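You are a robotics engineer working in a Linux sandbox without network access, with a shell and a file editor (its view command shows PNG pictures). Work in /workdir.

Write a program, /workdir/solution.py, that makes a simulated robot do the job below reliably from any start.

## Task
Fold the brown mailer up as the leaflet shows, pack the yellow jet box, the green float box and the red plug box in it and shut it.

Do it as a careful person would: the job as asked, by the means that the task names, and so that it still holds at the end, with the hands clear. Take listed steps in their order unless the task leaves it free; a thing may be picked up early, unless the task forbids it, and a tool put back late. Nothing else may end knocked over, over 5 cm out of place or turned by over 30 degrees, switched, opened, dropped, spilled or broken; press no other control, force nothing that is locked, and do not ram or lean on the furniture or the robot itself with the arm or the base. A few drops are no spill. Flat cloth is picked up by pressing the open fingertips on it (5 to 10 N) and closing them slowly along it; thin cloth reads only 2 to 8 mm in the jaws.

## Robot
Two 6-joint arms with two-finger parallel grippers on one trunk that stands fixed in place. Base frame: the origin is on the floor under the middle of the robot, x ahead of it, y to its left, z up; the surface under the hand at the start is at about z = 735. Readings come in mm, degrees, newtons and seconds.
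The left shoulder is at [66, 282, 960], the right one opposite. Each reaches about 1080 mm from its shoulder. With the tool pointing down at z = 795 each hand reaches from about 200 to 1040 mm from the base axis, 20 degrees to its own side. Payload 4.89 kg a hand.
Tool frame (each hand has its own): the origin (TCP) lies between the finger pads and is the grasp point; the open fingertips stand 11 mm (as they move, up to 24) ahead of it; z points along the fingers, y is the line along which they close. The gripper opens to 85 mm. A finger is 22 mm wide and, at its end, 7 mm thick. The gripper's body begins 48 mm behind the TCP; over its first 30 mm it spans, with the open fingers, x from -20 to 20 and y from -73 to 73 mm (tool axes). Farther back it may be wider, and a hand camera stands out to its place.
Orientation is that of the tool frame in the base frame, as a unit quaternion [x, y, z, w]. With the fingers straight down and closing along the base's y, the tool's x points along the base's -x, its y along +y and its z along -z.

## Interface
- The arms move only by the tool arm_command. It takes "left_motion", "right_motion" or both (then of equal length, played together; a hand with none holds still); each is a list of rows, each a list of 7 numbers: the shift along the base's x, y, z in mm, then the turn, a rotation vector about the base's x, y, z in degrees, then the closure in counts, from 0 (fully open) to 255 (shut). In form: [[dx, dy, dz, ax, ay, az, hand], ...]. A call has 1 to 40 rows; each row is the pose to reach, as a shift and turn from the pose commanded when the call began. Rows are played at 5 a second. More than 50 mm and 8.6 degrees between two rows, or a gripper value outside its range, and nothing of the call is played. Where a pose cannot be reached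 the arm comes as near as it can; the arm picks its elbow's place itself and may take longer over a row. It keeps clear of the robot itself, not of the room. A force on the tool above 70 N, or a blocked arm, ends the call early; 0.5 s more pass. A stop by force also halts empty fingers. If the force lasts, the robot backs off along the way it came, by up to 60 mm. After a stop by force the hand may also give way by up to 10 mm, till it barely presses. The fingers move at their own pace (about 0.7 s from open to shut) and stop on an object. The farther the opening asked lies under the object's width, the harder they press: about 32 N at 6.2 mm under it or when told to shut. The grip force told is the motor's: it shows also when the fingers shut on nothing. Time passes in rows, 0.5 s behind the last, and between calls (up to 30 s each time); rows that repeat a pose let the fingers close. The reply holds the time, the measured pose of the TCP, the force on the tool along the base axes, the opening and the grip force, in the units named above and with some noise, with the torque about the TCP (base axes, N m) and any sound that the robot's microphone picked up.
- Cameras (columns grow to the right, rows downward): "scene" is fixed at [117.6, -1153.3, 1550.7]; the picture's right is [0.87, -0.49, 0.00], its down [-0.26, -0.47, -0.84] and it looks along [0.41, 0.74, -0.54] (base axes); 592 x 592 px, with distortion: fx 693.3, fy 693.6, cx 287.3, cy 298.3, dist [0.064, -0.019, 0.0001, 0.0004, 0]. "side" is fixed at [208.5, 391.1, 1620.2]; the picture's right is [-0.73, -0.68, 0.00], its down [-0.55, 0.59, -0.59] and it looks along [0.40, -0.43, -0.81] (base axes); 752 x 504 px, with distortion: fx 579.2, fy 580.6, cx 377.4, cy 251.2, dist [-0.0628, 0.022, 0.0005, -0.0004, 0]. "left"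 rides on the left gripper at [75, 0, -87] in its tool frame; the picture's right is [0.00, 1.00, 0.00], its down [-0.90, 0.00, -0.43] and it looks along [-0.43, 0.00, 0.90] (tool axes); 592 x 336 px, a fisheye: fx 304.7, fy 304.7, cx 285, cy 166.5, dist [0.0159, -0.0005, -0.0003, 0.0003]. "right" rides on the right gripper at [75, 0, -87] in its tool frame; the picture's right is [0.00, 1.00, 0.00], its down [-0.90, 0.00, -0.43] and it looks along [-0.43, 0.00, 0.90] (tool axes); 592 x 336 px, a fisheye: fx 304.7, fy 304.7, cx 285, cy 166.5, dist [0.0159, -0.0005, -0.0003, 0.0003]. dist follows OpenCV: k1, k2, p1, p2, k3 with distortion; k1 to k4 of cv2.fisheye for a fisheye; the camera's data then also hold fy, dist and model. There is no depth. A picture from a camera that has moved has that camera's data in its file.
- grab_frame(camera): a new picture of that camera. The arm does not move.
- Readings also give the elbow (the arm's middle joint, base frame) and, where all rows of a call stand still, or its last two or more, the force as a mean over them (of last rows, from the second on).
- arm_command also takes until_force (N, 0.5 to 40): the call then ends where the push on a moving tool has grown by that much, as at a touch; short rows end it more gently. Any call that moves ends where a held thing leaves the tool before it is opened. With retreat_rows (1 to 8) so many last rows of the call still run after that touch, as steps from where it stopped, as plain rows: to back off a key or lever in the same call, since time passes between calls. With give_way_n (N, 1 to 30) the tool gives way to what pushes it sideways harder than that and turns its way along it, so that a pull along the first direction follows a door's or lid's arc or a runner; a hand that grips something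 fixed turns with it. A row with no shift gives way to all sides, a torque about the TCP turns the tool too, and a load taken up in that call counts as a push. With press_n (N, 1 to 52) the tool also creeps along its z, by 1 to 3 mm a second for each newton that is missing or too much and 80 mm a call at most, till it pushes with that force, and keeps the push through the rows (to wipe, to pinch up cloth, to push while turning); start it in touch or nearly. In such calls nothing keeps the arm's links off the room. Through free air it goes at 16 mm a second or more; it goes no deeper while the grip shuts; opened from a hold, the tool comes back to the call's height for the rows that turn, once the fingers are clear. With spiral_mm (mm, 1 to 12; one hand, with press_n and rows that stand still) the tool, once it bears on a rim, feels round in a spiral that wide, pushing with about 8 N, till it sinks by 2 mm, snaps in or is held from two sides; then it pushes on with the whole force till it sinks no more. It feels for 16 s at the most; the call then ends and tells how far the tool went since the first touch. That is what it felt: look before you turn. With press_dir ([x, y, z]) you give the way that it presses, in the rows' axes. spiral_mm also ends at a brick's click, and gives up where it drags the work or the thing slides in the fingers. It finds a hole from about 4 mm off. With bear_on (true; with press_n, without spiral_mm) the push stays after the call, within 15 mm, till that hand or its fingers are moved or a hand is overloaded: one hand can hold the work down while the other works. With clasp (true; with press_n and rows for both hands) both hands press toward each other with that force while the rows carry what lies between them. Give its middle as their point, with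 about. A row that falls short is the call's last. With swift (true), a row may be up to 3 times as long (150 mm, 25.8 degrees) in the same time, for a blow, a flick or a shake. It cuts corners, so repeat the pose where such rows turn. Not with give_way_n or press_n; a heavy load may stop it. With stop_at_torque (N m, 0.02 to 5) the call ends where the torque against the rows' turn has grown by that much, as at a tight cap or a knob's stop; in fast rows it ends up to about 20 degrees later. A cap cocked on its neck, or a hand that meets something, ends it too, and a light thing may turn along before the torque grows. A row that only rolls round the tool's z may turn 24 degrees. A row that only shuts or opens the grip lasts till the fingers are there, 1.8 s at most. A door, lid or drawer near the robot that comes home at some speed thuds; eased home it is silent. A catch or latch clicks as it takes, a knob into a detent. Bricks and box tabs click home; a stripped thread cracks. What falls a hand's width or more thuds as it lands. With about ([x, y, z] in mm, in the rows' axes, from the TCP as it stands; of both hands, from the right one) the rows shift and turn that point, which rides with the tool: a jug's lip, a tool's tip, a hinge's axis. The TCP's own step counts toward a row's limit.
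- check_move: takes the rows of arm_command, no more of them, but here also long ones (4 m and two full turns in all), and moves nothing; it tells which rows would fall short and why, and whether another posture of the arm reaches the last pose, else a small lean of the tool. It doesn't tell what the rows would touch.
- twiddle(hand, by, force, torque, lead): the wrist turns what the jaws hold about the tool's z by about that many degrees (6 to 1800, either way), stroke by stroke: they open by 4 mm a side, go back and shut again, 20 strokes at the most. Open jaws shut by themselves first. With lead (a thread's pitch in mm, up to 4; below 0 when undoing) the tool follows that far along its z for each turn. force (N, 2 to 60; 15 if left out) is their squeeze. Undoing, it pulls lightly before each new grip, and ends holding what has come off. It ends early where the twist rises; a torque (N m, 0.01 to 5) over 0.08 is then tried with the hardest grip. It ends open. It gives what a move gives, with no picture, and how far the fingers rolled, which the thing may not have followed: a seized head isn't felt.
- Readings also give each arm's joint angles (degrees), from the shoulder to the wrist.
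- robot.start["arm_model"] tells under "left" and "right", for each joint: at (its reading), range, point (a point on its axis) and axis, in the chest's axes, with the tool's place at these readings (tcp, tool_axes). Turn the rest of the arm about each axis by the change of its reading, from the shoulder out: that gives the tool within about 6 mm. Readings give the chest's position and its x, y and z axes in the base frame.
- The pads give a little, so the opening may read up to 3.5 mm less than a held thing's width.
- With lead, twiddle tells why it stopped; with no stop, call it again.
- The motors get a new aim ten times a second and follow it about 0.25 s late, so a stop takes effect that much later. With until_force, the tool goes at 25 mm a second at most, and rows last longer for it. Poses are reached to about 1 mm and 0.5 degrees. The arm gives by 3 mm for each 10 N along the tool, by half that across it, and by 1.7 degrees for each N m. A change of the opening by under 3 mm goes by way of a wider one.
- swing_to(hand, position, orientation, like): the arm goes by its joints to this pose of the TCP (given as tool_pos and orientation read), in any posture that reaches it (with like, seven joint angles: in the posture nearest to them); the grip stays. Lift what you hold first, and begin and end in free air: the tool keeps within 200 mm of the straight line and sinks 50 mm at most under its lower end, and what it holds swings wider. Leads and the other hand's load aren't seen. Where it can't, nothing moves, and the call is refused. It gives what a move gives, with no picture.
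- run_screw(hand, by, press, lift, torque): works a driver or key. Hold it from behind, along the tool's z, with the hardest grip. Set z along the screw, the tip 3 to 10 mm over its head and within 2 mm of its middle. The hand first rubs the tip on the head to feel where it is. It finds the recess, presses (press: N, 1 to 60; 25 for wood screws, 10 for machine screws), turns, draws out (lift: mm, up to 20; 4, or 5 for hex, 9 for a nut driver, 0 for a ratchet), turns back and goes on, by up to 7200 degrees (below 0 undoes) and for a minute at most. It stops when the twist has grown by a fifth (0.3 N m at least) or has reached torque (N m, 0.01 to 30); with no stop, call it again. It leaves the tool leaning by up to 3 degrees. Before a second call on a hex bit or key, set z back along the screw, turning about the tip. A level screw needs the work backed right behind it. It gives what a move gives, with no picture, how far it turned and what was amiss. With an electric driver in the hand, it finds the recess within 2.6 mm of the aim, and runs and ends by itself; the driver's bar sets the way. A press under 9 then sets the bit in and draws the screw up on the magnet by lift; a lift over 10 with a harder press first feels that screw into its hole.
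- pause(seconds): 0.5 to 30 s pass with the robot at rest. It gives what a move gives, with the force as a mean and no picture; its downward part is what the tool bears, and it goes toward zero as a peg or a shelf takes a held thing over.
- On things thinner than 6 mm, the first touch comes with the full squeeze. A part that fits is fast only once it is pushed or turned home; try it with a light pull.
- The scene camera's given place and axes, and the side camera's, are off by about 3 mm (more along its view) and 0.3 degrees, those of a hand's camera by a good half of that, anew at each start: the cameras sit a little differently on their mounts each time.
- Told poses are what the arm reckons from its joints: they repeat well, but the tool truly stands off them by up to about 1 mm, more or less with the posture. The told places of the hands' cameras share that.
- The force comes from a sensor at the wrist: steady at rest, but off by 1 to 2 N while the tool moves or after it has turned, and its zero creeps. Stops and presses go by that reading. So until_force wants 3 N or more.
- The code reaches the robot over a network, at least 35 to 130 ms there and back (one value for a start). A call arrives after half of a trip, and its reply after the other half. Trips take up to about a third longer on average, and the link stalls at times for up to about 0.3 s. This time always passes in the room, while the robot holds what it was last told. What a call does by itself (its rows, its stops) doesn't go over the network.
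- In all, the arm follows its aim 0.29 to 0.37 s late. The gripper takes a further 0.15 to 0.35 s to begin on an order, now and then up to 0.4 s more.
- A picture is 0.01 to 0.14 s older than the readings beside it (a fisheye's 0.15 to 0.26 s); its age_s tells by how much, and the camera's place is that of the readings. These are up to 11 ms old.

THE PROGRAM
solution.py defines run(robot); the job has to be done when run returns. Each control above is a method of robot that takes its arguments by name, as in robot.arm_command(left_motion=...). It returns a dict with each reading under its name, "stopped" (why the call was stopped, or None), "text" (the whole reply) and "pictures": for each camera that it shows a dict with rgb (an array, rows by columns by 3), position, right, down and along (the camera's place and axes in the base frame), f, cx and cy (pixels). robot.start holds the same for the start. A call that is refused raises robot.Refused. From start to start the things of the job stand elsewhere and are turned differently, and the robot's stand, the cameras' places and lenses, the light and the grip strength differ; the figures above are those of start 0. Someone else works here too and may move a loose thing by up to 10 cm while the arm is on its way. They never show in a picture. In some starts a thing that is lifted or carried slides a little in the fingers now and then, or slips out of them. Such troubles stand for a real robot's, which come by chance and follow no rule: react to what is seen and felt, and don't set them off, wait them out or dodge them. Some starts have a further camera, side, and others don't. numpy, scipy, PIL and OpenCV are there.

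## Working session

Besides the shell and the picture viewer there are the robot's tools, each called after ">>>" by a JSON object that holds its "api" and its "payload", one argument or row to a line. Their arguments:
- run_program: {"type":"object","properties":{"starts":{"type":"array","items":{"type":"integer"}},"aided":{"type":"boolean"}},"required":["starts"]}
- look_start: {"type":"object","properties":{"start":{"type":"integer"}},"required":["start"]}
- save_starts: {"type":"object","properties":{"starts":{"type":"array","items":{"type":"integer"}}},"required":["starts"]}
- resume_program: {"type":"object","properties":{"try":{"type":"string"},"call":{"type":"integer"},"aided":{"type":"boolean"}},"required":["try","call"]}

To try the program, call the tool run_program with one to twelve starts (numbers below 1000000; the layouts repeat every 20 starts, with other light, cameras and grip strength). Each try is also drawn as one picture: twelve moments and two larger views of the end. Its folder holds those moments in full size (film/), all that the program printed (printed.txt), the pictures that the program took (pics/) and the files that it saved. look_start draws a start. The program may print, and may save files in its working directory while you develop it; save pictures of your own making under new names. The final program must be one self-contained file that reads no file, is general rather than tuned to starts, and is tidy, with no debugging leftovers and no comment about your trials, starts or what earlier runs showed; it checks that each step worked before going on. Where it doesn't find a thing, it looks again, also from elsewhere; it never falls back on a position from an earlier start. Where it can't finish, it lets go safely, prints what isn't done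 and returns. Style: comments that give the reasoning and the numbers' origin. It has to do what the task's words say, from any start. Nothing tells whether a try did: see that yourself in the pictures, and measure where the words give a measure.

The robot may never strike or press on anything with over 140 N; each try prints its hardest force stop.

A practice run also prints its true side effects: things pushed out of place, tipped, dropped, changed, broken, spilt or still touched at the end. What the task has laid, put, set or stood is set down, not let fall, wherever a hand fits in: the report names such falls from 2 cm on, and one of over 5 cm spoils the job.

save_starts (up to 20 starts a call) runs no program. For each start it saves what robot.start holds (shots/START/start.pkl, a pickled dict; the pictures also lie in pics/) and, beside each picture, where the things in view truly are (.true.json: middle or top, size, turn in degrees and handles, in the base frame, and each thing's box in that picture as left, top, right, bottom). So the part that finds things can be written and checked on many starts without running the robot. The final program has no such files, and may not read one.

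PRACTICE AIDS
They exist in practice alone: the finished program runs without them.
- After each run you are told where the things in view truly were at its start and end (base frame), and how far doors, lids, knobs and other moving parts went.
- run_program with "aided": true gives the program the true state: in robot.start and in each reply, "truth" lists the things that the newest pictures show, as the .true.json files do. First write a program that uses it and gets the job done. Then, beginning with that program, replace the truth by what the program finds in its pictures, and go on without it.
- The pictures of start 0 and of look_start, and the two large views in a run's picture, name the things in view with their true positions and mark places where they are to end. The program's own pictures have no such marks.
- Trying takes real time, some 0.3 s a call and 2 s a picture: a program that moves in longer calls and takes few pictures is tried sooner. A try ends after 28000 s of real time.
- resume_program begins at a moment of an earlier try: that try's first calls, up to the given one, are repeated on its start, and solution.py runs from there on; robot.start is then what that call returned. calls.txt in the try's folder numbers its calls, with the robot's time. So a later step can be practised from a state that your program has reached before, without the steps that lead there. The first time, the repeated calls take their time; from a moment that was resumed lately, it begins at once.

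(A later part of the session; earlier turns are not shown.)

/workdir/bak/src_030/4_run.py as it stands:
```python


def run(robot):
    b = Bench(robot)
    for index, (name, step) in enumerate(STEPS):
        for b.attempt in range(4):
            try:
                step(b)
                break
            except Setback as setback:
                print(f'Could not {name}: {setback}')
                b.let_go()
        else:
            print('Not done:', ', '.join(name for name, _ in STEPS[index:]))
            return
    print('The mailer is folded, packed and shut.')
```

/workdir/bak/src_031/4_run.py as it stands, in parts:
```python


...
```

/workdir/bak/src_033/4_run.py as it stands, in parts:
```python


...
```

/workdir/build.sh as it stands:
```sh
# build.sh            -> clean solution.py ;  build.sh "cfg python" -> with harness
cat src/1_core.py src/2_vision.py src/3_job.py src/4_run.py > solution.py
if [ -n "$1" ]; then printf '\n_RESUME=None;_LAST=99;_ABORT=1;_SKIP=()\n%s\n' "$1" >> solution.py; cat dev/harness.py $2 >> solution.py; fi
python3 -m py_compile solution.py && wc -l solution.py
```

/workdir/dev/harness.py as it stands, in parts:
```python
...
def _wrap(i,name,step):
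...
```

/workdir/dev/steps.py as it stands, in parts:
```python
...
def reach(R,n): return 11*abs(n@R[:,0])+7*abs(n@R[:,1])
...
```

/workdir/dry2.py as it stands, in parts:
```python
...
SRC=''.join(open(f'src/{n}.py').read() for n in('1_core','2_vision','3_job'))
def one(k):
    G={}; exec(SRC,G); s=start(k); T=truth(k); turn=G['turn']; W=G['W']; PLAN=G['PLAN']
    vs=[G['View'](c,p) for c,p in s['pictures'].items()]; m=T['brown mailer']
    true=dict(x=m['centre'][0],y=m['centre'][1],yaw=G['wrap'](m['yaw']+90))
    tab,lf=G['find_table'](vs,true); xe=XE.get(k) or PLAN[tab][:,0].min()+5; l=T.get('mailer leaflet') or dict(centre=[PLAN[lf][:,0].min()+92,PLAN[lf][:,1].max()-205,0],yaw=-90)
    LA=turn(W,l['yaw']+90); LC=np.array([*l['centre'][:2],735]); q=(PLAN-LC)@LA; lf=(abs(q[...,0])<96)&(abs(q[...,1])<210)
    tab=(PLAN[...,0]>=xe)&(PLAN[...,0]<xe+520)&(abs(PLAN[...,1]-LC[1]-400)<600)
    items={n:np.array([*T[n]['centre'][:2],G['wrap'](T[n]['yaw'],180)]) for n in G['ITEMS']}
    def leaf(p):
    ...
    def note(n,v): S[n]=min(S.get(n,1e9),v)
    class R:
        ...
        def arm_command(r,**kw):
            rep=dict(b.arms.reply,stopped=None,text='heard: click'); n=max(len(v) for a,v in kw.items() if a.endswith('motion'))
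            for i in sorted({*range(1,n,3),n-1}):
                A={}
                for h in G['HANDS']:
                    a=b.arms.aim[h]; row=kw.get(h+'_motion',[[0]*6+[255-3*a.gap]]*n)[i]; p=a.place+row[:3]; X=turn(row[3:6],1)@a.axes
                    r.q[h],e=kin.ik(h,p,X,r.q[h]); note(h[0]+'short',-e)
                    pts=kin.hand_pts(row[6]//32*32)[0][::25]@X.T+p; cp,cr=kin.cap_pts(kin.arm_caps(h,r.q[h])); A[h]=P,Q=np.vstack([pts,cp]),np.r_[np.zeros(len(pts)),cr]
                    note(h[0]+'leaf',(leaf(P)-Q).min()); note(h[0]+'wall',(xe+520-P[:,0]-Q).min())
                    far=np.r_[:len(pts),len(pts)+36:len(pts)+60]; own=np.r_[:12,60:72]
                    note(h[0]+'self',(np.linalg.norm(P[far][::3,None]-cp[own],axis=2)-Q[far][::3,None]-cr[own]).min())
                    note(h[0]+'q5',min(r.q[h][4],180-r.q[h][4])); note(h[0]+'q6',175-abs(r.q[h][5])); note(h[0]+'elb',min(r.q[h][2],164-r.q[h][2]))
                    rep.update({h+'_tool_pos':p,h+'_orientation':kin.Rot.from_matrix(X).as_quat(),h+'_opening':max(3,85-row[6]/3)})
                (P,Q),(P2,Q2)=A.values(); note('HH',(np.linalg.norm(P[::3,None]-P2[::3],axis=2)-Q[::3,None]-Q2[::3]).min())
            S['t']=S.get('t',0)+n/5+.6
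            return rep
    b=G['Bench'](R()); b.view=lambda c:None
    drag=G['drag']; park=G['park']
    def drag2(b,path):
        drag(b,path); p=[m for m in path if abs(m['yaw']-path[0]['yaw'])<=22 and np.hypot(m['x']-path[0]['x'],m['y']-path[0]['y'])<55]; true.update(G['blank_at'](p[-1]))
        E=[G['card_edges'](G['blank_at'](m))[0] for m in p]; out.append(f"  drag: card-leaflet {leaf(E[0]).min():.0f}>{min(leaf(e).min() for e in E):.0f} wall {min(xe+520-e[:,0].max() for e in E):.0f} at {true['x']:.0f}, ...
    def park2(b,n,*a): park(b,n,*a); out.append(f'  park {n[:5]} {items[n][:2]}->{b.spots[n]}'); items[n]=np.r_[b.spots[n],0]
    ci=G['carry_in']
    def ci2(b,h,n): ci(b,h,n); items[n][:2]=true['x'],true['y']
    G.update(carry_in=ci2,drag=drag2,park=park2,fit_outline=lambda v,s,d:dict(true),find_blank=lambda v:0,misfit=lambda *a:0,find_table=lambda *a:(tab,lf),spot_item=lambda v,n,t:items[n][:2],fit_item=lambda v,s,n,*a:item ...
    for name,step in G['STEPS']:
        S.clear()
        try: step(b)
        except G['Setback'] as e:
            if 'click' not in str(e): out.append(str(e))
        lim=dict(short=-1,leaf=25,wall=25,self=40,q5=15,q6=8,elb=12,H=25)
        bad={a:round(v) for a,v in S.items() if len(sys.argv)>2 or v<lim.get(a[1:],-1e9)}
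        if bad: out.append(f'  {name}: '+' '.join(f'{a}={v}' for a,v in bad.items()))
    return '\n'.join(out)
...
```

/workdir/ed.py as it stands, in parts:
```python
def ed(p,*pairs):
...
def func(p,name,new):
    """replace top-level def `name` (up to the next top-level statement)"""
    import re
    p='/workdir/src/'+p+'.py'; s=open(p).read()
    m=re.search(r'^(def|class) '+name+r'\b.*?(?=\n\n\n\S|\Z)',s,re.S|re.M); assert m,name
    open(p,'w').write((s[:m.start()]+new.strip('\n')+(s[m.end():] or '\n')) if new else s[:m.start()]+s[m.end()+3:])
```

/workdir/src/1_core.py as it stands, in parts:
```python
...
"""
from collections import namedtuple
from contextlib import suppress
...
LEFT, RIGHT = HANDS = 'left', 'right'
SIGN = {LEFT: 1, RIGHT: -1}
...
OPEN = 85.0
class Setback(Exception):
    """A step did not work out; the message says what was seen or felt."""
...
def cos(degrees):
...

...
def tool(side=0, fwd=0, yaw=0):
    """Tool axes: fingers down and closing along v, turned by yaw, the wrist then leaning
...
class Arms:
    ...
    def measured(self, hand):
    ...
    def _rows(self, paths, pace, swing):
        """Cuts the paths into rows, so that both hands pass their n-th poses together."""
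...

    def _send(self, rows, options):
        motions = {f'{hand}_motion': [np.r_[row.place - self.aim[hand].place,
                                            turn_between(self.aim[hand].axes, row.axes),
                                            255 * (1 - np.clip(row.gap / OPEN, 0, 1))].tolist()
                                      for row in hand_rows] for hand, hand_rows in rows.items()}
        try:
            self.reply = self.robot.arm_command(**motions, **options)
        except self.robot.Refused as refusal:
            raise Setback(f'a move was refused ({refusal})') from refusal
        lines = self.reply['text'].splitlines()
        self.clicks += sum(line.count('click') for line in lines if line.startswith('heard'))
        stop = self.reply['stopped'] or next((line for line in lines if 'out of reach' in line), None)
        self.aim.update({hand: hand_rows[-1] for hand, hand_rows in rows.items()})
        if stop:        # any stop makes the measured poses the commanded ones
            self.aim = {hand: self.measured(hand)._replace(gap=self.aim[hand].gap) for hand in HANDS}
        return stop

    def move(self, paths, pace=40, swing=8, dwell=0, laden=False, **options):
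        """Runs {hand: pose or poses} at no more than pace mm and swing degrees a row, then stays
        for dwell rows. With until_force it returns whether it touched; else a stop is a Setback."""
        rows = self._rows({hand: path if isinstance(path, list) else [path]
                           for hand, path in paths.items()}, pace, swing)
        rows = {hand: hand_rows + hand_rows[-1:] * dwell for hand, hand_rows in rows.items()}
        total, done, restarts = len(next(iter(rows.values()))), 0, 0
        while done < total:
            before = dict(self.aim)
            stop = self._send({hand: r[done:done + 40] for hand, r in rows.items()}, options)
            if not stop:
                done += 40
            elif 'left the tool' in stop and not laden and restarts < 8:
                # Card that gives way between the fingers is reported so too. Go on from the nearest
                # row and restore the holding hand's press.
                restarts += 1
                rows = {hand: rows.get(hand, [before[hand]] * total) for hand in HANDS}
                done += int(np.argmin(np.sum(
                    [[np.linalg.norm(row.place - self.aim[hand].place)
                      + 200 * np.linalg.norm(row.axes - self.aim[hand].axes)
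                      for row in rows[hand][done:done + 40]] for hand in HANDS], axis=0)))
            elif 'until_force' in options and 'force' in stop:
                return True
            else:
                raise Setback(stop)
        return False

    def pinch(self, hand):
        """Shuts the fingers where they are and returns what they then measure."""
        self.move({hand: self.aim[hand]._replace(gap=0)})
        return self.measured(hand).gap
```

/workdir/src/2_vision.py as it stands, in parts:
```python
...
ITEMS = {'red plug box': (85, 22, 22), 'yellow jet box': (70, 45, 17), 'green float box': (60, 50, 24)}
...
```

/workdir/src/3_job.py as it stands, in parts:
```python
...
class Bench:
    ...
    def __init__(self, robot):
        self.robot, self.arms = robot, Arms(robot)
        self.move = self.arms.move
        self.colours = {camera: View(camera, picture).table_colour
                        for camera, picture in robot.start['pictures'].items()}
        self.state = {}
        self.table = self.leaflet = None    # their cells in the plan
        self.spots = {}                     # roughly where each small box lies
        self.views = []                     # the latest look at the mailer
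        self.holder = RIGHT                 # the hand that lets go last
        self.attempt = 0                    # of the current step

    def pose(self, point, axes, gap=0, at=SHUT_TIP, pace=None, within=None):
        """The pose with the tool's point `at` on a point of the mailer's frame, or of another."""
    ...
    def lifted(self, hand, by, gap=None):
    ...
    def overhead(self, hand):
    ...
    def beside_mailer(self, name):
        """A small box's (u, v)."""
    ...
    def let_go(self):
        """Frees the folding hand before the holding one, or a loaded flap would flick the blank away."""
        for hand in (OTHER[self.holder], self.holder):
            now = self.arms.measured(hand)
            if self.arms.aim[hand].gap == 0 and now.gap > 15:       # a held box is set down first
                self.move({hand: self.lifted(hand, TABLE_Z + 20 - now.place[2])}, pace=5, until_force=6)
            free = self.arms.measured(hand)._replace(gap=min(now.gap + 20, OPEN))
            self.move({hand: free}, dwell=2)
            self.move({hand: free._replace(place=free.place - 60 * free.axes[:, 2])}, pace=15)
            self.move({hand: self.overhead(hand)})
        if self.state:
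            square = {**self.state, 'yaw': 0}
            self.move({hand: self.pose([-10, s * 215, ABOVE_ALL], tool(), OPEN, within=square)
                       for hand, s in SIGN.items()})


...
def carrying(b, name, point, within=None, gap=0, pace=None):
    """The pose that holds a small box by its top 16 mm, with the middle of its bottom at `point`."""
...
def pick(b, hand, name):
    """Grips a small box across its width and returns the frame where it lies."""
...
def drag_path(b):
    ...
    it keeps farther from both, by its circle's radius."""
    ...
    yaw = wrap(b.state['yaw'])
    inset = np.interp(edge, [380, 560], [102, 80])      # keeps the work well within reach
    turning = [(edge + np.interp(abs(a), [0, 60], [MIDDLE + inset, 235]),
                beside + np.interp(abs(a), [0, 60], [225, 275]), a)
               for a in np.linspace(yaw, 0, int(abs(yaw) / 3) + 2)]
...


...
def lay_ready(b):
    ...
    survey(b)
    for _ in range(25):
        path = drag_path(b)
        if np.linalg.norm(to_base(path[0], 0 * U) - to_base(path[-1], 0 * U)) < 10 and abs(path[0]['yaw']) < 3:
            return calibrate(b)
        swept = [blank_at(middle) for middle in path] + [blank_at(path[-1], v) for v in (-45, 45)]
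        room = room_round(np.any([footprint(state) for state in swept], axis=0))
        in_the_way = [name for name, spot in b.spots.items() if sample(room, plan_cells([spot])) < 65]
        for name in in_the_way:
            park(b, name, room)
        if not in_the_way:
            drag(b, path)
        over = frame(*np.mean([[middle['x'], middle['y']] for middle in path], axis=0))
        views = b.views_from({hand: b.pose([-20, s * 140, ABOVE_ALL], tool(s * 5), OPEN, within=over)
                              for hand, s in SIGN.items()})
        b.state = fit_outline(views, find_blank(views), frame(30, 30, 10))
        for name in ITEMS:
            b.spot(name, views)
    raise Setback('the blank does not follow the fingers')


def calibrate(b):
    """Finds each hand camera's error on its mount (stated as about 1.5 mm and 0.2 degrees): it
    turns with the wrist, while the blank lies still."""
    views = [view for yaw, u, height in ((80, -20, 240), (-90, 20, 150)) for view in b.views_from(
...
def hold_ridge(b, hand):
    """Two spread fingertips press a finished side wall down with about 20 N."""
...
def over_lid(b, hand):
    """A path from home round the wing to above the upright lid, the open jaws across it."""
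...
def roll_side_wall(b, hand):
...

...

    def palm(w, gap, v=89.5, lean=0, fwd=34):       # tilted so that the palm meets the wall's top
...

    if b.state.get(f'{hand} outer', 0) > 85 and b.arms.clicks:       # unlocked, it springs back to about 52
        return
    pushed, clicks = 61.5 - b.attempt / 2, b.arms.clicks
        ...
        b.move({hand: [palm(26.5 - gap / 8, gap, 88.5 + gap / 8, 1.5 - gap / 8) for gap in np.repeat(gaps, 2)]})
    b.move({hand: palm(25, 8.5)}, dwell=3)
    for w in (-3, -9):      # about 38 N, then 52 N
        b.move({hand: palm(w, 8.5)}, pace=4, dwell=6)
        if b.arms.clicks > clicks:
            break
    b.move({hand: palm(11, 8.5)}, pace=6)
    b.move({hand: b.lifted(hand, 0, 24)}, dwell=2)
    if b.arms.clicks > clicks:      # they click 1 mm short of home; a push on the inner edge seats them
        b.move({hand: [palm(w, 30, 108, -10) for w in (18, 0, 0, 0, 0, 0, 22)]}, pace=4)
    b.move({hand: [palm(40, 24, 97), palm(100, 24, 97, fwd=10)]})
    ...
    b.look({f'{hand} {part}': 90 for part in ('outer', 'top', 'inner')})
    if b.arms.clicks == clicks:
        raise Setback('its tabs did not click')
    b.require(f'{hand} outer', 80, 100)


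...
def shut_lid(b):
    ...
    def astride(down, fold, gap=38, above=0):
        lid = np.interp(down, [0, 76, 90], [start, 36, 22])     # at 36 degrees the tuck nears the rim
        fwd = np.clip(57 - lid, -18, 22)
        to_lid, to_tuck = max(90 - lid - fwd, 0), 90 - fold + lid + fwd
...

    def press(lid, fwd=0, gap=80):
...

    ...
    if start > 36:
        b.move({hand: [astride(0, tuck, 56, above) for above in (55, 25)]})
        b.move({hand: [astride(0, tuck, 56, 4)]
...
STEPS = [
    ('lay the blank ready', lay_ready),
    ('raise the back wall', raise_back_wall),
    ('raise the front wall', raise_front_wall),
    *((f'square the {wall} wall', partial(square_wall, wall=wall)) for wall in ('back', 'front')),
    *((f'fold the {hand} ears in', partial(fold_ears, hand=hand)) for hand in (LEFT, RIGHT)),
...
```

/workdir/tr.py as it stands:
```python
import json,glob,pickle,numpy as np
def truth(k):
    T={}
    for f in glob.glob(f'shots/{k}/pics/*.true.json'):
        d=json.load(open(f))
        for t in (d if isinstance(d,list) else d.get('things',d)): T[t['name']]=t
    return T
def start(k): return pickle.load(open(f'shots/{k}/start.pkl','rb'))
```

```bash
cd /workdir && python3 - <<'E'
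from ed import *
ed('3_job',"""    b.move({hand: palm(25, 8.5)}, dwell=3)
    for w in (-3, -9):      # about 38 N, then 52 N
        b.move({hand: palm(w, 8.5)}, pace=4, dwell=6)
        if b.arms.clicks > clicks:
            break
    b.move({hand: palm(11, 8.5)}, pace=6)
    b.move({hand: b.lifted(hand, 0, 24)}, dwell=2)
    if b.arms.clicks > clicks:      # they click 1 mm short of home; a push on the inner edge seats them
""","""    # A hard squeeze brings the tabs over their slots; only a light one lets them be pushed down.
    for w in (-3, -6, -9):      # about 38 to 52 N
        b.move({hand: [palm(25, 8.5), palm(19, 8.5)]}, pace=4)
        b.move({hand: palm(19, 3)}, dwell=4)
        b.move({hand: [palm(19, 8.5)] * 3 + [palm(w, 8.5)]}, pace=4, dwell=6)
        b.move({hand: palm(11, 8.5)}, pace=6)
        if b.arms.clicks > clicks:
            b.locked.add(hand)
            break
        b.move({hand: [palm(11, 12.5)] * 3 + [palm(25, 12.5)]}, pace=4)
    b.move({hand: b.lifted(hand, 0, 24)}, dwell=2)
    if hand in b.locked:        # they click 1 mm short of home; a push on the inner edge seats them
""","""    if b.state.get(f'{hand} outer', 0) > 85 and b.arms.clicks:       # unlocked, it springs back to about 52
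""","""    if hand in b.locked:
""","    if b.arms.clicks == clicks:\n","    if hand not in b.locked:\n",
"        self.attempt = 0  ","        self.locked = set()                 # the side walls whose tabs have clicked\n        self.attempt = 0  ")
E
sh build.sh "_RESUME=('033_start20',7);_LAST=8"
```

```text
1299 solution.py
```

>>> {"api": "resume_program", "payload": {
  "try": "033_start20",
  "call": 128,
  "aided": true
}}

```text
start 20: the program ran to its end; ended at 388 s after 57 calls; force stops 0; side effects: none; picture: runs/034_start20/film.png
truly, at the start (base frame, mm): brown mailer middle [636.0, -62.0, 736.0], turned -79.0 degrees; yellow jet box middle [610.0, 318.0, 743.0], turned 139.0 degrees; brown mailer inside top [640.0, -61.0, 738.0], turned -79.0 degrees; green float box middle [765.0, 219.0, 747.0], turned -18.0 degrees; red plug box middle [721.0, -391.0, 746.0], turned 62.0 degrees; brown mailer right front ear middle [572.0, -185.0, 736.0], turned to -0.0 degrees (shut 90.0, open 0.0); brown mailer right inner wall middle [671.0, -251.0, 736.0], turned to 0.0 degrees (shut 90.0, open 0.0); brown mailer right wall top middle [665.0, -216.0, 736.0], turned to 0.0 degrees (shut 90.0, open 0.0); brown mailer right outer wall middle [658.0, -181.0, 736.0], turned to -0.0 degrees (shut 90.0, open 0.0); brown mailer left inner wall middle [601.0, 127.0, 736.0], turned to 0.0 degrees (shut 90.0, open 0.0); brown mailer front wall middle [551.0, -78.0, 736.0], turned to 0.0 degrees (shut 90.0, open 0.0); brown mailer left wall top middle [607.0, 92.0, 736.0], turned to 0.0 degrees (shut 90.0, open 0.0); brown mailer right back ear middle [739.0, -153.0, 736.0], turned to 0.0 degrees (shut 90.0, open 0.0); brown mailer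 left outer wall middle [614.0, 57.0, 736.0], turned to -0.0 degrees (shut 90.0, open 0.0); brown mailer left front ear middle [532.0, 29.0, 736.0], turned to -0.0 degrees (shut 90.0, open 0.0); brown mailer left back ear middle [700.0, 61.0, 736.0], turned to 0.0 degrees (shut 90.0, open 0.0)
truly, at the end (base frame, mm): brown mailer middle [611.0, -4.0, 736.0], turned -89.0 degrees; yellow jet box middle [613.0, 375.0, 743.0], turned 180.0 degrees; brown mailer inside top [615.0, -4.0, 738.0], turned -89.0 degrees; green float box middle [763.0, 280.0, 747.0], turned -1.0 degrees; red plug box middle [721.0, -391.0, 746.0], turned 62.0 degrees; brown mailer right lid wing middle [676.0, -103.0, 854.0], turned to 0.3 degrees (shut 90.0, open 0.0); brown mailer left lid wing middle [671.0, 99.0, 854.0], turned to 0.2 degrees (shut 90.0, open 0.0); brown mailer right wall top middle [613.0, -89.0, 801.0], turned to 92.4 degrees (shut 90.0, open 0.0); brown mailer left wall top middle [609.0, 82.0, 801.0], turned to 93.1 degrees (shut 90.0, open 0.0); brown mailer right outer wall middle [613.0, -92.0, 769.0], turned to 89.6 degrees (shut 90.0, open 0.0); brown mailer left outer wall middle [609.0, 85.0, 769.0], turned to 89.6 degrees (shut 90.0, open 0.0); brown mailer right inner wall middle [613.0, -85.0, 769.0], turned to 86.9 degrees (shut 90.0, open 0.0); brown mailer right front ear middle [583.0, -89.0, 768.0], turned to 89.5 degrees (shut 90.0, open 0.0); brown mailer left front ear middle [579.0, 81.0, 768.0], turned to 89.5 degrees (shut 90.0, open 0.0); brown mailer left inner wall middle [609.0, 78.0, 769.0], turned to 86.3 degrees (shut 90.0, open 0.0); brown mailer right back ear middle [646.0, -88.0, 769.0], turned to 89.4 degrees (shut 90.0, open 0.0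)
truly, parts that move: brown mailer right front ear turns from 90 (shut) to 0 (open) degrees: -0 at the start, -70.5 to 159.3 on the way, 89.5 at the end; brown mailer right inner wall turns from 90 (shut) to 0 (open) degrees: 0 at the start, 0 to 132.2 on the way, 86.9 at the end; brown mailer right wall top turns from 90 (shut) to 0 (open) degrees: 0 at the start, -0.8 to 92.6 on the way, 92.4 at the end; brown mailer right outer wall turns from 90 (shut) to 0 (open) degrees: -0 at the start, -0 to 90.4 on the way, 89.6 at the end; brown mailer left inner wall turns from 90 (shut) to 0 (open) degrees: 0 at the start, 0 to 131.2 on the way, 86.3 at the end; brown mailer front wall turns from 90 (shut) to 0 (open) degrees: 0 at the start, 0 to 160.8 on the way, 89.9 at the end; brown mailer left wall top turns from 90 (shut) to 0 (open) degrees: 0 at the start, 0 to 93.1 on the way, 93.1 at the end; brown mailer right back ear turns from 90 (shut) to 0 (open) degrees: 0 at the start, -72.7 to 154.9 on the way, 89.4 at the end
```

```bash
cd /workdir && sh build.sh "_RESUME=('033_start37',7);_LAST=8"; grep "STEP 7" runs/033_start37/log.txt; cat > sw.sh <<'E'
d=$(ls -d runs/* | tail -1); grep "roll_side_wa+\(3[5-9]\|4\)\|SETB\|STEP" $d/log.txt | sed 's/|[lr]\[-5[^|]* o[0-9.]* //; s/STOP:.\{70\}/STOP/; s/roll_side_wa//' | cut -c1-130
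E
sh sw.sh
```

```text
1299 solution.py
STEP 7 lock the right side wall try 0 call 128 real 456
STEP 7 lock the right side wall try 0 call 128 real 310
142 +35 t=302 |r[15,-78,23] e[-0.1,1.0,0.2] F[0,1,-2] o24.4 STOP y=-4 Rt=31
143 +35 t=303 |r[15,-79,23] e[0.1,0.7,0.3] F[-1,3,-3] o24.4 
144 +35 t=305 |r[14,-83,25] e[-0.4,0.9,-0.7] F[1,2,-3] o14.3 Ri=126 Rt=47
145 +38 t=307 |r[15,-85,23] e[-0.4,0.3,3.7] F[-1,2,5] o10.9 Ri=122 Rt=55
146 +39 t=308 |r[15,-86,22] e[-0.3,2.5,3.1] F[0,7,3] o9.1 Ri=120 Rt=59
147 +40 t=312 |r[15,-86,15] e[-0.1,-0.2,17.6] F[-3,-1,37] o9.6 TXT:heard: click, click Ri=94 Rt=86
148 +41 t=314 |r[15,-86,15] e[-0.1,-0.2,3.6] F[1,1,8] o9.6 
149 +46 t=316 |r[14,-86,15] e[-0.5,-0.2,4.0] F[1,0,0] o23.7 
150 +48 t=320 |r[15,-93,18] e[-0.3,0.3,-0.6] F[0,0,-2] o29.6 Ri=87 Rt=93
151 +49 t=323 |r[15,-85,100] e[-0.1,-0.0,0.2] F[0,0,-1] o24.4 y=-3
STEP 8 lock the left side wall try 0 call 157 real 406
171 +35 t=362 |l[15,79,23] e[0.2,-0.8,-0.4] F[-1,-1,-1] o23.9 Li=131 Lt=32
172 +35 t=364 |l[15,83,25] e[0.3,-0.5,-0.4] F[0,-2,-2] o14.8 y=-2 yaw=2 tilt=1 Li=126 Lt=46
173 +38 t=366 |l[15,85,23] e[0.4,-0.1,3.8] F[-1,1,7] o11.7 tilt=0 Li=123 Lt=53
174 +39 t=367 |l[16,86,22] e[0.5,-1.5,3.1] F[0,-5,7] o9.1 Li=121 Lt=59
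175 +40 t=371 |l[15,86,13] e[0.2,0.5,15.9] F[-2,2,38] o9.6 TXT:heard: click, click yaw=1 Li=90 Lt=90
176 +41 t=372 |l[15,86,14] e[0.0,0.5,2.7] F[-1,1,8] o9.6 
177 +46 t=375 |l[14,86,14] e[-0.2,0.6,3.1] F[1,1,3] o24.4 
178 +48 t=379 |l[15,93,19] e[-0.3,0.0,-0.0] F[0,0,1] o30.4 y=-3 Li=86 Lt=93
179 +49 t=381 |l[15,85,100] e[-0.0,-0.4,0.3] F[-1,0,1] o24.4 
```

```bash
cd /workdir && python3 - <<'E'
from ed import *
ed('3_job',"b.move({hand: palm(19, 3)}, dwell=4)","b.move({hand: b.lifted(hand, 0, 3)}, dwell=4)")
ed('dry2.py',"fit_mailer=lambda v,s,e:{**s,**e}","fit_mailer=lambda v,s,e:{'lid':0,**s,**e,**({'back':85} if 'left wing' in e else {})}",
"note(h[0]+'elb',min(r.q[h][2],164-r.q[h][2]))","note(h[0]+'elb',164-r.q[h][2]); note(h[0]+'reach'+WHERE(),817*(1-np.cos(np.radians(r.q[h][2]/2)))-e)",
"lim.get(a[1:],-1e9)","lim.get(a[1:].split('@')[0],-1e9)","lim=dict(","lim=dict(reach=40,",
"def one(k):","""def WHERE():
    f=sys._getframe(2)
    while f.f_code.co_name in('_send','move','pinch','view','views_from','<listcomp>','arm_command'): f=f.f_back
    return f'@{f.f_code.co_name[:7]}+{f.f_lineno-f.f_code.co_firstlineno}'
def one(k):""")
E
OMP_NUM_THREADS=1 python3 dry2.py 'range(20)' | grep -v -e " park " -e "drag:"
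```

```text
== 0 xe=520.0 yl=-220.0 xl=270.0
  raise the back wall: lreach@raise_b+23=11 lreach@raise_b+25=15 lreach@raise_b+26=20 lreach@raise_b+28=11 lreach@raise_b+29=39
  shut the lid: lreach@shut_li+20=2 lreach@shut_li+21=38
== 1 xe=515.0 yl=-190.0 xl=310.0
  raise the back wall: lreach@raise_b+23=28 lreach@raise_b+25=33 lreach@raise_b+26=37 lreach@raise_b+28=28
  shut the lid: lreach@shut_li+20=19
== 2 xe=570.0 yl=-130.0 xl=295.0
  lay the blank ready: lreach@park+11=38
  raise the back wall: lreach@raise_b+23=6 lreach@raise_b+25=10 lreach@raise_b+26=15 lreach@raise_b+28=6 lreach@raise_b+29=36
  shut the lid: lreach@shut_li+20=-1 lreach@shut_li+21=37
== 3 xe=405.0 yl=-230.0 xl=305.0
== 4 xe=465.0 yl=-185.0 xl=320.0
== 5 xe=380 yl=-140.0 xl=265.0
  fold the left ears in: lelb=8
== 6 xe=375.0 yl=-250.0 xl=250.0
== 7 xe=420.0 yl=-235.0 xl=310.0
== 8 xe=460.0 yl=-270.0 xl=290.0
== 9 xe=470.0 yl=-185.0 xl=300.0
== 10 xe=410.0 yl=-230.0 xl=320.0
== 11 xe=470.0 yl=-90.0 xl=300.0
== 12 xe=415.0 yl=-205.0 xl=265.0
== 13 xe=510.0 yl=-120.0 xl=255.0
== 14 xe=420.0 yl=-140.0 xl=230.0
  fold the left ears in: lelb=11
== 15 xe=420.0 yl=-280.0 xl=320.0
== 16 xe=470.0 yl=-75.0 xl=280.0
== 17 xe=425.0 yl=-260.0 xl=285.0
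== 18 xe=370.0 yl=-285.0 xl=330.0
  fold the right ears in: relb=8
== 19 xe=525.0 yl=-225.0 xl=305.0
  lay the blank ready: lreach@park+11=6 lreach@aim_at_+5=32 lreach@park+18=20
  raise the back wall: rreach@raise_b+23=4 rreach@raise_b+25=9 rreach@raise_b+26=14 rreach@raise_b+28=5 rreach@raise_b+29=33
  shut the lid: rshort=-3 rreach@shut_li+20=-2 rreach@shut_li+21=32
```

```bash
cd /workdir && cat > dev/x.py <<'E'
def _x(b):
    hold_ridge(b,LEFT); b.move({RIGHT:over_lid(b,RIGHT)[:2]})
    def show(o): print(o['stopped'],[l for l in o['text'].split('\n') if 'reach' in l],o['left_tool_pos'],o['left_wrist_force'],o['right_tool_pos'])
    show(b.arms.reply)
    show(b.robot.r.arm_command(right_motion=[[x,0,z,0,0,0,0] for x,z in ((40,20),(80,40),(120,60),(160,80),(200,80),(240,80),(200,80),(160,80),(120,80))]))
    show(b.robot.r.arm_command(right_motion=[[-40,0,0,0,0,0,0]]*3))
    show(b.robot.r.arm_command(right_motion=[[x,0,0,0,0,0,0] for x in (20,42,20,0,0)],left_motion=[[0,0,z,0,0,0,90] for z in (1,2,3,20,40)]))
    show(b.robot.r.arm_command(right_motion=[[x,0,0,0,0,0,0] for x in (20,47,20,0,0)],left_motion=[[0,0,z,0,0,0,90] for z in (1,2,3,20,40)]))
STEPS[15]=_wrap(15,'x',_x)
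E
sh build.sh "_RESUME=('033_start20',15)" dev/x.py
```

```text
1308 solution.py
```

>>> {"api": "resume_program", "payload": {
  "try": "033_start20",
  "call": 344
}}

```text
start 20: the program ran to its end; ended at 706 s after 6 calls; force stops 0; side effects: none; picture: runs/035_start20/film.png
truly, at the start (base frame, mm): brown mailer middle [636.0, -62.0, 736.0], turned -79.0 degrees; yellow jet box middle [610.0, 318.0, 743.0], turned 139.0 degrees; brown mailer inside top [640.0, -61.0, 738.0], turned -79.0 degrees; green float box middle [765.0, 219.0, 747.0], turned -18.0 degrees; red plug box middle [721.0, -391.0, 746.0], turned 62.0 degrees; brown mailer right front ear middle [572.0, -185.0, 736.0], turned to -0.0 degrees (shut 90.0, open 0.0); brown mailer right inner wall middle [671.0, -251.0, 736.0], turned to 0.0 degrees (shut 90.0, open 0.0); brown mailer right wall top middle [665.0, -216.0, 736.0], turned to 0.0 degrees (shut 90.0, open 0.0); brown mailer right outer wall middle [658.0, -181.0, 736.0], turned to -0.0 degrees (shut 90.0, open 0.0); brown mailer left inner wall middle [601.0, 127.0, 736.0], turned to 0.0 degrees (shut 90.0, open 0.0); brown mailer front wall middle [551.0, -78.0, 736.0], turned to 0.0 degrees (shut 90.0, open 0.0); brown mailer left wall top middle [607.0, 92.0, 736.0], turned to 0.0 degrees (shut 90.0, open 0.0); brown mailer right back ear middle [739.0, -153.0, 736.0], turned to 0.0 degrees (shut 90.0, open 0.0); brown mailer left outer wall middle [614.0, 57.0, 736.0], turned to -0.0 degrees (shut 90.0, open 0.0); brown mailer left front ear middle [532.0, 29.0, 736.0], turned to -0.0 degrees (shut 90.0, open 0.0); brown mailer left back ear middle [700.0, 61.0, 736.0], turned to 0.0 degrees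 (shut 90.0, open 0.0)
truly, at the end (base frame, mm): brown mailer middle [614.0, -1.0, 736.0], turned -87.0 degrees; yellow jet box middle [618.0, 17.0, 746.0], turned -177.0 degrees; brown mailer inside top [618.0, -1.0, 738.0], turned -87.0 degrees; green float box middle [618.0, 17.0, 767.0], turned 3.0 degrees; red plug box middle [622.0, -33.0, 749.0], turned 3.0 degrees; brown mailer left wall top middle [609.0, 84.0, 801.0], turned to 92.7 degrees (shut 90.0, open 0.0); brown mailer left outer wall middle [609.0, 87.0, 769.0], turned to 89.6 degrees (shut 90.0, open 0.0); brown mailer left inner wall middle [610.0, 80.0, 769.0], turned to 86.7 degrees (shut 90.0, open 0.0); brown mailer left front ear middle [579.0, 82.0, 768.0], turned to 89.5 degrees (shut 90.0, open 0.0); brown mailer left back ear middle [643.0, 85.0, 770.0], turned to 89.4 degrees (shut 90.0, open 0.0); brown mailer left lid wing middle [668.0, 79.0, 859.0], turned to 90.0 degrees (shut 90.0, open 0.0); brown mailer front wall middle [561.0, -5.0, 769.0], turned to 90.0 degrees (shut 90.0, open 0.0); brown mailer back wall middle [671.0, 2.0, 769.0], turned to 84.6 degrees (shut 90.0, open 0.0); brown mailer lid middle [694.0, 3.0, 850.0], turned to -16.8 degrees (shut 90.0, open 0.0); brown mailer tuck flap middle [693.0, 3.0, 919.0], turned to 66.7 degrees (shut 90.0, open 0.0); brown mailer right wall top middle [619.0, -87.0, 801.0], turned to 93.0 degrees (shut 90.0, open 0.0)
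truly, parts that move: brown mailer right front ear turns from 90 (shut) to 0 (open) degrees: -0 at the start, -0 to 90 on the way, 89.5 at the end; brown mailer right inner wall turns from 90 (shut) to 0 (open) degrees: 0 at the start, 0 to 109.7 on the way, 86.3 at the end; brown mailer right wall top turns from 90 (shut) to 0 (open) degrees: 0 at the start, -0.6 to 95.9 on the way, 93 at the end; brown mailer right outer wall turns from 90 (shut) to 0 (open) degrees: -0 at the start, -0 to 90.4 on the way, 89.6 at the end; brown mailer left inner wall turns from 90 (shut) to 0 (open) degrees: 0 at the start, 0 to 137.9 on the way, 86.7 at the end; brown mailer front wall turns from 90 (shut) to 0 (open) degrees: 0 at the start, 0 to 90.3 on the way, 90 at the end; brown mailer left wall top turns from 90 (shut) to 0 (open) degrees: 0 at the start, 0 to 93.2 on the way, 92.7 at the end; brown mailer right back ear turns from 90 (shut) to 0 (open) degrees: 0 at the start, 0 to 92 on the way, 89.4 at the end
None [] [603.0, 100.8, 817.5] [-2.9, -1.7, 19.4] [661.3, -107.9, 1014.4]
None ['right hand out of reach, approached as far as the arm can: row 5 (row 5: joint 3 at its end (1 is at the shoulder); short by 25.0 mm and 0.0 degrees)'] [603.1, 100.8, 817.5] [-2.4, -1.6, 19.3] [836.6, -108.2, 1093.9]
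None [] [603.0, 100.8, 817.6] [-2.6, -1.4, 19.1] [796.5, -108.1, 1093.9]
stopped in row 5 (left hand): the held thing left the tool; the commanded pose is now the measured one [] [602.5, 101.1, 826.7] [-0.3, -1.6, 1.3] [802.9, -108.9, 1092.1]
None ['right hand out of reach, approached as far as the arm can: row 2 (row 2: joint 3 at its end (1 is at the shoulder); short by 13.0 mm and 0.0 degrees)'] [602.2, 101.2, 829.1] [-1.4, -1.7, 1.6] [837.9, -108.8, 1092.0]
The mailer is folded, packed and shut.
```

```bash
cd /workdir && python3 - <<'E'
from ed import *
ed('1_core',"from collections import","import re\nfrom collections import",
"""    def _send(self, rows, options):
""","""    def _send(self, rows, options):
        \"\"\"Plays the rows in one call and returns how many of them are done with. A row that is
        out of reach ends the call, and that hand's aim becomes the pose it got to.\"\"\"
""",
"""        lines = self.reply['text'].splitlines()
        self.clicks += sum(line.count('click') for line in lines if line.startswith('heard'))
        stop = self.reply['stopped'] or next((line for line in lines if 'out of reach' in line), None)
        self.aim.update({hand: hand_rows[-1] for hand, hand_rows in rows.items()})
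        if stop:        # any stop makes the measured poses the commanded ones
            self.aim = {hand: self.measured(hand)._replace(gap=self.aim[hand].gap) for hand in HANDS}
        return stop
""","""        text = self.reply['text']
        self.clicks += sum(line.count('click') for line in text.splitlines() if line.startswith('heard'))
        short = dict(re.findall(r'(left|right) hand out of reach.*?(\\d+)', text))
        played = min(map(int, short.values()), default=max(map(len, rows.values())))
        self.aim.update({hand: hand_rows[played - 1] for hand, hand_rows in rows.items()})
        for hand in HANDS if self.reply['stopped'] else short:
            self.aim[hand] = self.measured(hand)._replace(gap=self.aim[hand].gap)
        return played
""",
"""            stop = self._send({hand: r[done:done + 40] for hand, r in rows.items()}, options)
            if not stop:
                done += 40
            elif""","""            played = self._send({hand: r[done:done + 40] for hand, r in rows.items()}, options)
            stop = self.reply['stopped']
            if not stop:
                done += played
            elif""")
s=open('src/1_core.py').read()
a=s.index("        total, done, restarts ="); b=s.index("    def pinch(")
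s=s[:a]+'''        for _ in range(25):
            before = dict(self.aim)
            done = self._send({hand: hand_rows[:40] for hand, hand_rows in rows.items()}, options)
            stop = self.reply['stopped'] or ''
            if 'left the tool' in stop and not laden:
                # Card that gives way between the fingers is reported so too. Go on from the nearest
                # row and restore the holding hand's press.
                count = max(map(len, rows.values()))
                rows = {hand: rows.get(hand, [before[hand]] * count) for hand in HANDS}
                done = np.argmin(np.sum([[np.linalg.norm(row.place - self.aim[hand].place)
                                          + 200 * np.linalg.norm(row.axes - self.aim[hand].axes)
                                          for row in rows[hand][:40]] for hand in HANDS], axis=0))
            elif 'force' in stop and 'until_force' in options:
                return True
            elif stop:
                raise Setback(stop)
            rows = {hand: hand_rows[done:] for hand, hand_rows in rows.items()}
            if not any(rows.values()):
                return False
            rows = self._rows(rows, 45, 8.3)
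        raise Setback('a move kept being cut short')

'''+s[b:]
open('src/1_core.py','w').write(s)
ed('3_job',"fwd = np.clip(57 - lid, -18, 22)","fwd = np.clip(57 - lid, above / 2.5 - 18, 22)","for above in (55, 25)","for above in (50, 25)",
"""    inset = np.interp(edge, [380, 560], [102, 80])      # keeps the work well within reach
""","""    # On a far table the work is kept nearer to its edge and to the left shoulder, within reach.
    inset = np.interp(edge, [380, 560], [102, 80])
    aside = np.clip(np.interp(edge, [420, 560], [-100, 180]) - beside, 225, 320)
""","[225, 275]","[aside, max(aside, 275)]")
E
OMP_NUM_THREADS=1 python3 dry2.py '[0,1,2,4,8,9,13,19]' | grep -v -e "drag:"
```

```text
== 0 xe=520.0 yl=-220.0 xl=270.0
  park yello [610. 318.]->[610. 475.]
  park green [765. 219.]->[765. 380.]
== 1 xe=515.0 yl=-190.0 xl=310.0
  park green [585. 207.]->[600. 465.]
== 2 xe=570.0 yl=-130.0 xl=295.0
  park yello [862. 292.]->[855. 460.]
  park green [699. 459.]->[705. 550.]
  lay the blank ready: lreach@park+11=38
  raise the back wall: lreach@raise_b+23=32 lreach@raise_b+25=37 lreach@raise_b+28=33
  fold the left wing: rshort=-4 rreach@fold_wi+10=-3 rreach@pinch_c+1=13 rreach@fold_wi+12=13 rreach@fold_wi+13=13 rreach@fold_wi+14=13 rreach@fold_wi+15=13 rreach@fold_wi+16=13 rreach@fold_wi+17=1
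== 4 xe=465.0 yl=-185.0 xl=320.0
  park red p [ 647. -239.]->[ 695. -275.]
  park yello [810. 238.]->[850. 255.]
  park green [646. 343.]->[690. 365.]
== 8 xe=460.0 yl=-270.0 xl=290.0
  park yello [626. 184.]->[700. 260.]
== 9 xe=470.0 yl=-185.0 xl=300.0
  park yello [554. 302.]->[555. 415.]
== 13 xe=510.0 yl=-120.0 xl=255.0
  park green [600. 438.]->[600. 480.]
== 19 xe=525.0 yl=-225.0 xl=305.0
  park yello [722. 230.]->[760. 375.]
  park green [859. 140.]->[860. 435.]
  lay the blank ready: lreach@park+11=6 lreach@aim_at_+5=32
```

```bash
cd /workdir && python3 - <<'E'
from ed import *
ed('3_job',"[420, 560], [-100, 180]","[420, 530], [-100, 120]",
"""            self.move({hand: free._replace(place=free.place - 60 * free.axes[:, 2])}, pace=15)
            self.move({hand: self.overhead(hand)})
""","""            with suppress(Setback):     # it may be at the end of its reach
                self.move({hand: free._replace(place=free.place - 60 * free.axes[:, 2])}, pace=15)
                self.move({hand: self.overhead(hand)})
""")
E
OMP_NUM_THREADS=1 python3 dry2.py '[0,1,2,19]' | grep -v -e "drag:" -e " park "; sed -n '/STEP 10 /,/STEP 11 /p' runs/033_start33/log.txt | grep -v let_go | cut -c1-330 | sed -n '10,19p'; python3 - <<'E'
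import glob,re
for f in sorted(glob.glob('/workdir/runs/03[013]_*/log.txt')):
    L=open(f).read().split('\n')
    for i,l in enumerate(L):
        if re.search(r'(carry_in|park|set_down|pack)\+.*left the tool',l): print(f[14:26],L[i-1].split('|')[0],re.findall(r'(?:yel|red|gre)=\S+',L[i-1]),l.split(' e[')[0],re.findall(r'(?:yel|red|gre)=\S+',l))
E
```

```text
== 0 xe=520.0 yl=-220.0 xl=270.0
== 1 xe=515.0 yl=-190.0 xl=310.0
== 2 xe=570.0 yl=-130.0 xl=295.0
  lay the blank ready: lreach@park+11=38
  raise the back wall: lreach@raise_b+23=14 lreach@raise_b+25=19 lreach@raise_b+26=24 lreach@raise_b+28=15
  fold the left wing: rreach@fold_wi+10=32 rreach@fold_wi+17=39
== 19 xe=525.0 yl=-225.0 xl=305.0
  lay the blank ready: lreach@park+11=6 lreach@aim_at_+5=32
209 aim_at_item+14 t=419 |l[160,317,71] e[0.5,0.1,-0.5] F[0,1,0] o75.1 
210 aim_at_item+15 t=422 |l[160,317,32] e[0.0,0.2,-0.2] F[0,0,0] o75.1 
211 aim_at_item+5 t=423 |l[160,317,32] e[0.0,0.2,-0.1] F[0,0,0] o75.1 
ITEM 45 yel [-0.3  1.2  0. ]
213 pick+4 t=426 |l[161,316,2] e[0.3,-0.2,0.1] F[0,-1,0] o75.1 
214 pick+6 t=428 |l[161,316,2] e[0.3,-0.3,0.3] F[0,-1,0] o43.9 yel=[756,441,744,-6,0]
215 carry_in+9 t=433 |l[0,18,82] e[-3.3,1.2,2.0] F[1,-1,-1] o0.0 |r[-10,-196,185] e[-0.4,-0.6,0.2] F[0,-1,0] o85.3 STOP:stopped in row 19 (left hand): the held thing left the tool; the comma TXT:heard: thud yel=[604,237,743,3,0]
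SETBACK pack the yellow jet box stopped in row 19 (left hand): the held thing left the tool; the commanded pose is now the measured one
223 look+2 t=446 |l[-10,195,185] e[-0.4,-0.1,0.0] F[2,-1,-1] o84.7 |r[-10,-195,185] e[0.1,0.1,0.1] F[0,0,0] o85.3 
LOOK [46, 47] x-0.6 y+0.2 yaw+0.5 Rfe=82/90 misfit=0.006
031_start2/l 220 pick+6 t=434  ['yel=[855,380,744,0,0]'] 221 carry_in+9 t=437 |l[-6,156,84] ['yel=[691,326,743,-1,0]']
033_start33/ 214 pick+6 t=428  ['yel=[756,441,744,-6,0]'] 215 carry_in+9 t=433 |l[0,18,82] ['yel=[604,237,743,3,0]']
```

```bash
cd /workdir && cat > dev/drop.py <<'E'
_ci=carry_in
def carry_in(b,hand,name):
    if name[:3] not in _DROP: return _ci(b,hand,name)
    v=_DROP.pop(name[:3]); s=SIGN[hand]; fu,fv=b.beside_mailer(name); rw=fu,s*max(abs(fv),225)
    b.move({hand: b.pose([*rw, 185], tool(), OPEN)}); item=pick(b,hand,name)
    b.move({hand:[carrying(b,name,[0,0,35],item)]+[carrying(b,name,p) for p in((*rw,35),(0,s*215,35),(-5,s*190,83),(-5,v,83))]},pace=30)
    b.move({hand:b.lifted(hand,0,ITEMS[name][1]+15)},dwell=3); b.move({hand:b.lifted(hand,15)}); raise Setback('DROPPED')
E
cat > pk.sh <<'E'
d=${1:-$(ls -d runs/* | tail -1)}; grep "STEP\|SETB\|draw_\|set_down\|STOP\|TXT\|ITEM\|carry_in+[5-9]" $d/log.txt | sed 's/ e\[[^]]*\]//g; s/STOP:\(.\{50\}\).\{20\}/STOP:\1/; s/ real.*//' | cut -c1-170
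E
grep "STEP 9" runs/033_start33/log.txt runs/033_start28/log.txt; sh build.sh "_RESUME=('033_start33',9);_ABORT=7;_DROP=dict(red=-78,yel=72,gre=55)" dev/drop.py
```

```text
runs/033_start33/log.txt:STEP 9 pack the red plug box try 0 call 171 real 689
runs/033_start28/log.txt:STEP 9 pack the red plug box try 0 call 173 real 635
1314 solution.py
```

>>> {"api": "resume_program", "payload": {
  "try": "033_start33",
  "call": 187,
  "aided": true
}}

```text
start 33: the program ran to its end; ended at 784 s after 224 calls; force stops 0; side effects: float box was dropped, not set down; green float box was let fall 7 cm into its place; picture: runs/036_start33/film.png
truly, at the start (base frame, mm): brown mailer middle [701.0, 120.0, 736.0], turned -88.0 degrees; yellow jet box middle [756.0, 440.0, 743.0], turned -6.0 degrees; brown mailer inside top [705.0, 120.0, 738.0], turned -88.0 degrees; green float box middle [600.0, 438.0, 747.0], turned 171.0 degrees; red plug box middle [612.0, -331.0, 746.0], turned -159.0 degrees; brown mailer right inner wall middle [707.0, -72.0, 736.0], turned to 0.0 degrees (shut 90.0, open 0.0); brown mailer right wall top middle [706.0, -37.0, 736.0], turned to 0.0 degrees (shut 90.0, open 0.0); brown mailer right front ear middle [620.0, 9.0, 736.0], turned to -0.0 degrees (shut 90.0, open 0.0); brown mailer right outer wall middle [705.0, -1.0, 736.0], turned to -0.0 degrees (shut 90.0, open 0.0); brown mailer left inner wall middle [696.0, 312.0, 736.0], turned to 0.0 degrees (shut 90.0, open 0.0); brown mailer left wall top middle [697.0, 277.0, 736.0], turned to 0.0 degrees (shut 90.0, open 0.0); brown mailer right back ear middle [790.0, 14.0, 736.0], turned to 0.0 degrees (shut 90.0, open 0.0); brown mailer left front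 ear middle [613.0, 226.0, 736.0], turned to -0.0 degrees (shut 90.0, open 0.0); brown mailer left outer wall middle [698.0, 241.0, 736.0], turned to -0.0 degrees (shut 90.0, open 0.0); brown mailer front wall middle [615.0, 117.0, 736.0], turned to 0.0 degrees (shut 90.0, open 0.0); mailer leaflet middle [856.0, -329.0, 868.0], turned -90.0 degrees
truly, at the end (base frame, mm): brown mailer middle [632.0, 105.0, 736.0], turned -82.0 degrees; yellow jet box middle [633.0, 120.0, 746.0], turned 8.0 degrees; brown mailer inside top [636.0, 106.0, 738.0], turned -82.0 degrees; green float box middle [622.0, 154.0, 761.0], turned -172.0 degrees; red plug box middle [637.0, 79.0, 749.0], turned -172.0 degrees; brown mailer left wall top middle [620.0, 189.0, 801.0], turned to 92.4 degrees (shut 90.0, open 0.0); brown mailer right wall top middle [644.0, 21.0, 801.0], turned to 92.9 degrees (shut 90.0, open 0.0); brown mailer left outer wall middle [620.0, 193.0, 769.0], turned to 89.6 degrees (shut 90.0, open 0.0); brown mailer right outer wall middle [644.0, 17.0, 769.0], turned to 89.6 degrees (shut 90.0, open 0.0); brown mailer left lid wing middle [624.0, 182.0, 775.0], turned to 89.1 degrees (shut 90.0, open 0.0); brown mailer right lid wing middle [646.0, 30.0, 775.0], turned to 90.7 degrees (shut 90.0, open 0.0); brown mailer left front ear middle [590.0, 185.0, 768.0], turned to 89.5 degrees (shut 90.0, open 0.0); brown mailer left inner wall middle [621.0, 186.0, 769.0], turned to 87.0 degrees (shut 90.0, open 0.0); brown mailer right front ear middle [614.0, 17.0, 768.0], turned to 89.5 degrees (shut 90.0, open 0.0); brown mailer right inner wall middle [643.0, 24.0, 769.0], turned to 86.5 degrees (shut 90.0, open 0.0); brown mailer left back ear middle [650.0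, 194.0, 768.0], turned to 89.5 degrees (shut 90.0, open 0.0)
truly, parts that move: brown mailer right inner wall turns from 90 (shut) to 0 (open) degrees: 0 at the start, 0 to 102.3 on the way, 86.5 at the end; brown mailer right wall top turns from 90 (shut) to 0 (open) degrees: 0 at the start, -0.8 to 94.9 on the way, 92.9 at the end; brown mailer right front ear turns from 90 (shut) to 0 (open) degrees: -0 at the start, -64.1 to 160.5 on the way, 89.5 at the end; brown mailer right outer wall turns from 90 (shut) to 0 (open) degrees: -0 at the start, -0 to 90.4 on the way, 89.6 at the end; brown mailer left inner wall turns from 90 (shut) to 0 (open) degrees: 0 at the start, 0 to 109.5 on the way, 87 at the end; brown mailer left wall top turns from 90 (shut) to 0 (open) degrees: 0 at the start, -0.8 to 97.5 on the way, 92.4 at the end; brown mailer right back ear turns from 90 (shut) to 0 (open) degrees: 0 at the start, -72.9 to 153.2 on the way, 89.5 at the end; brown mailer left front ear turns from 90 (shut) to 0 (open) degrees: -0 at the start, -64.1 to 157.4 on the way, 89.5 at the end
Could not pack the red plug box: the red plug box is not where it was last seen
Could not pack the yellow jet box: DROPPED
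Could not pack the green float box: DROPPED
The mailer is folded, packed and shut.
```

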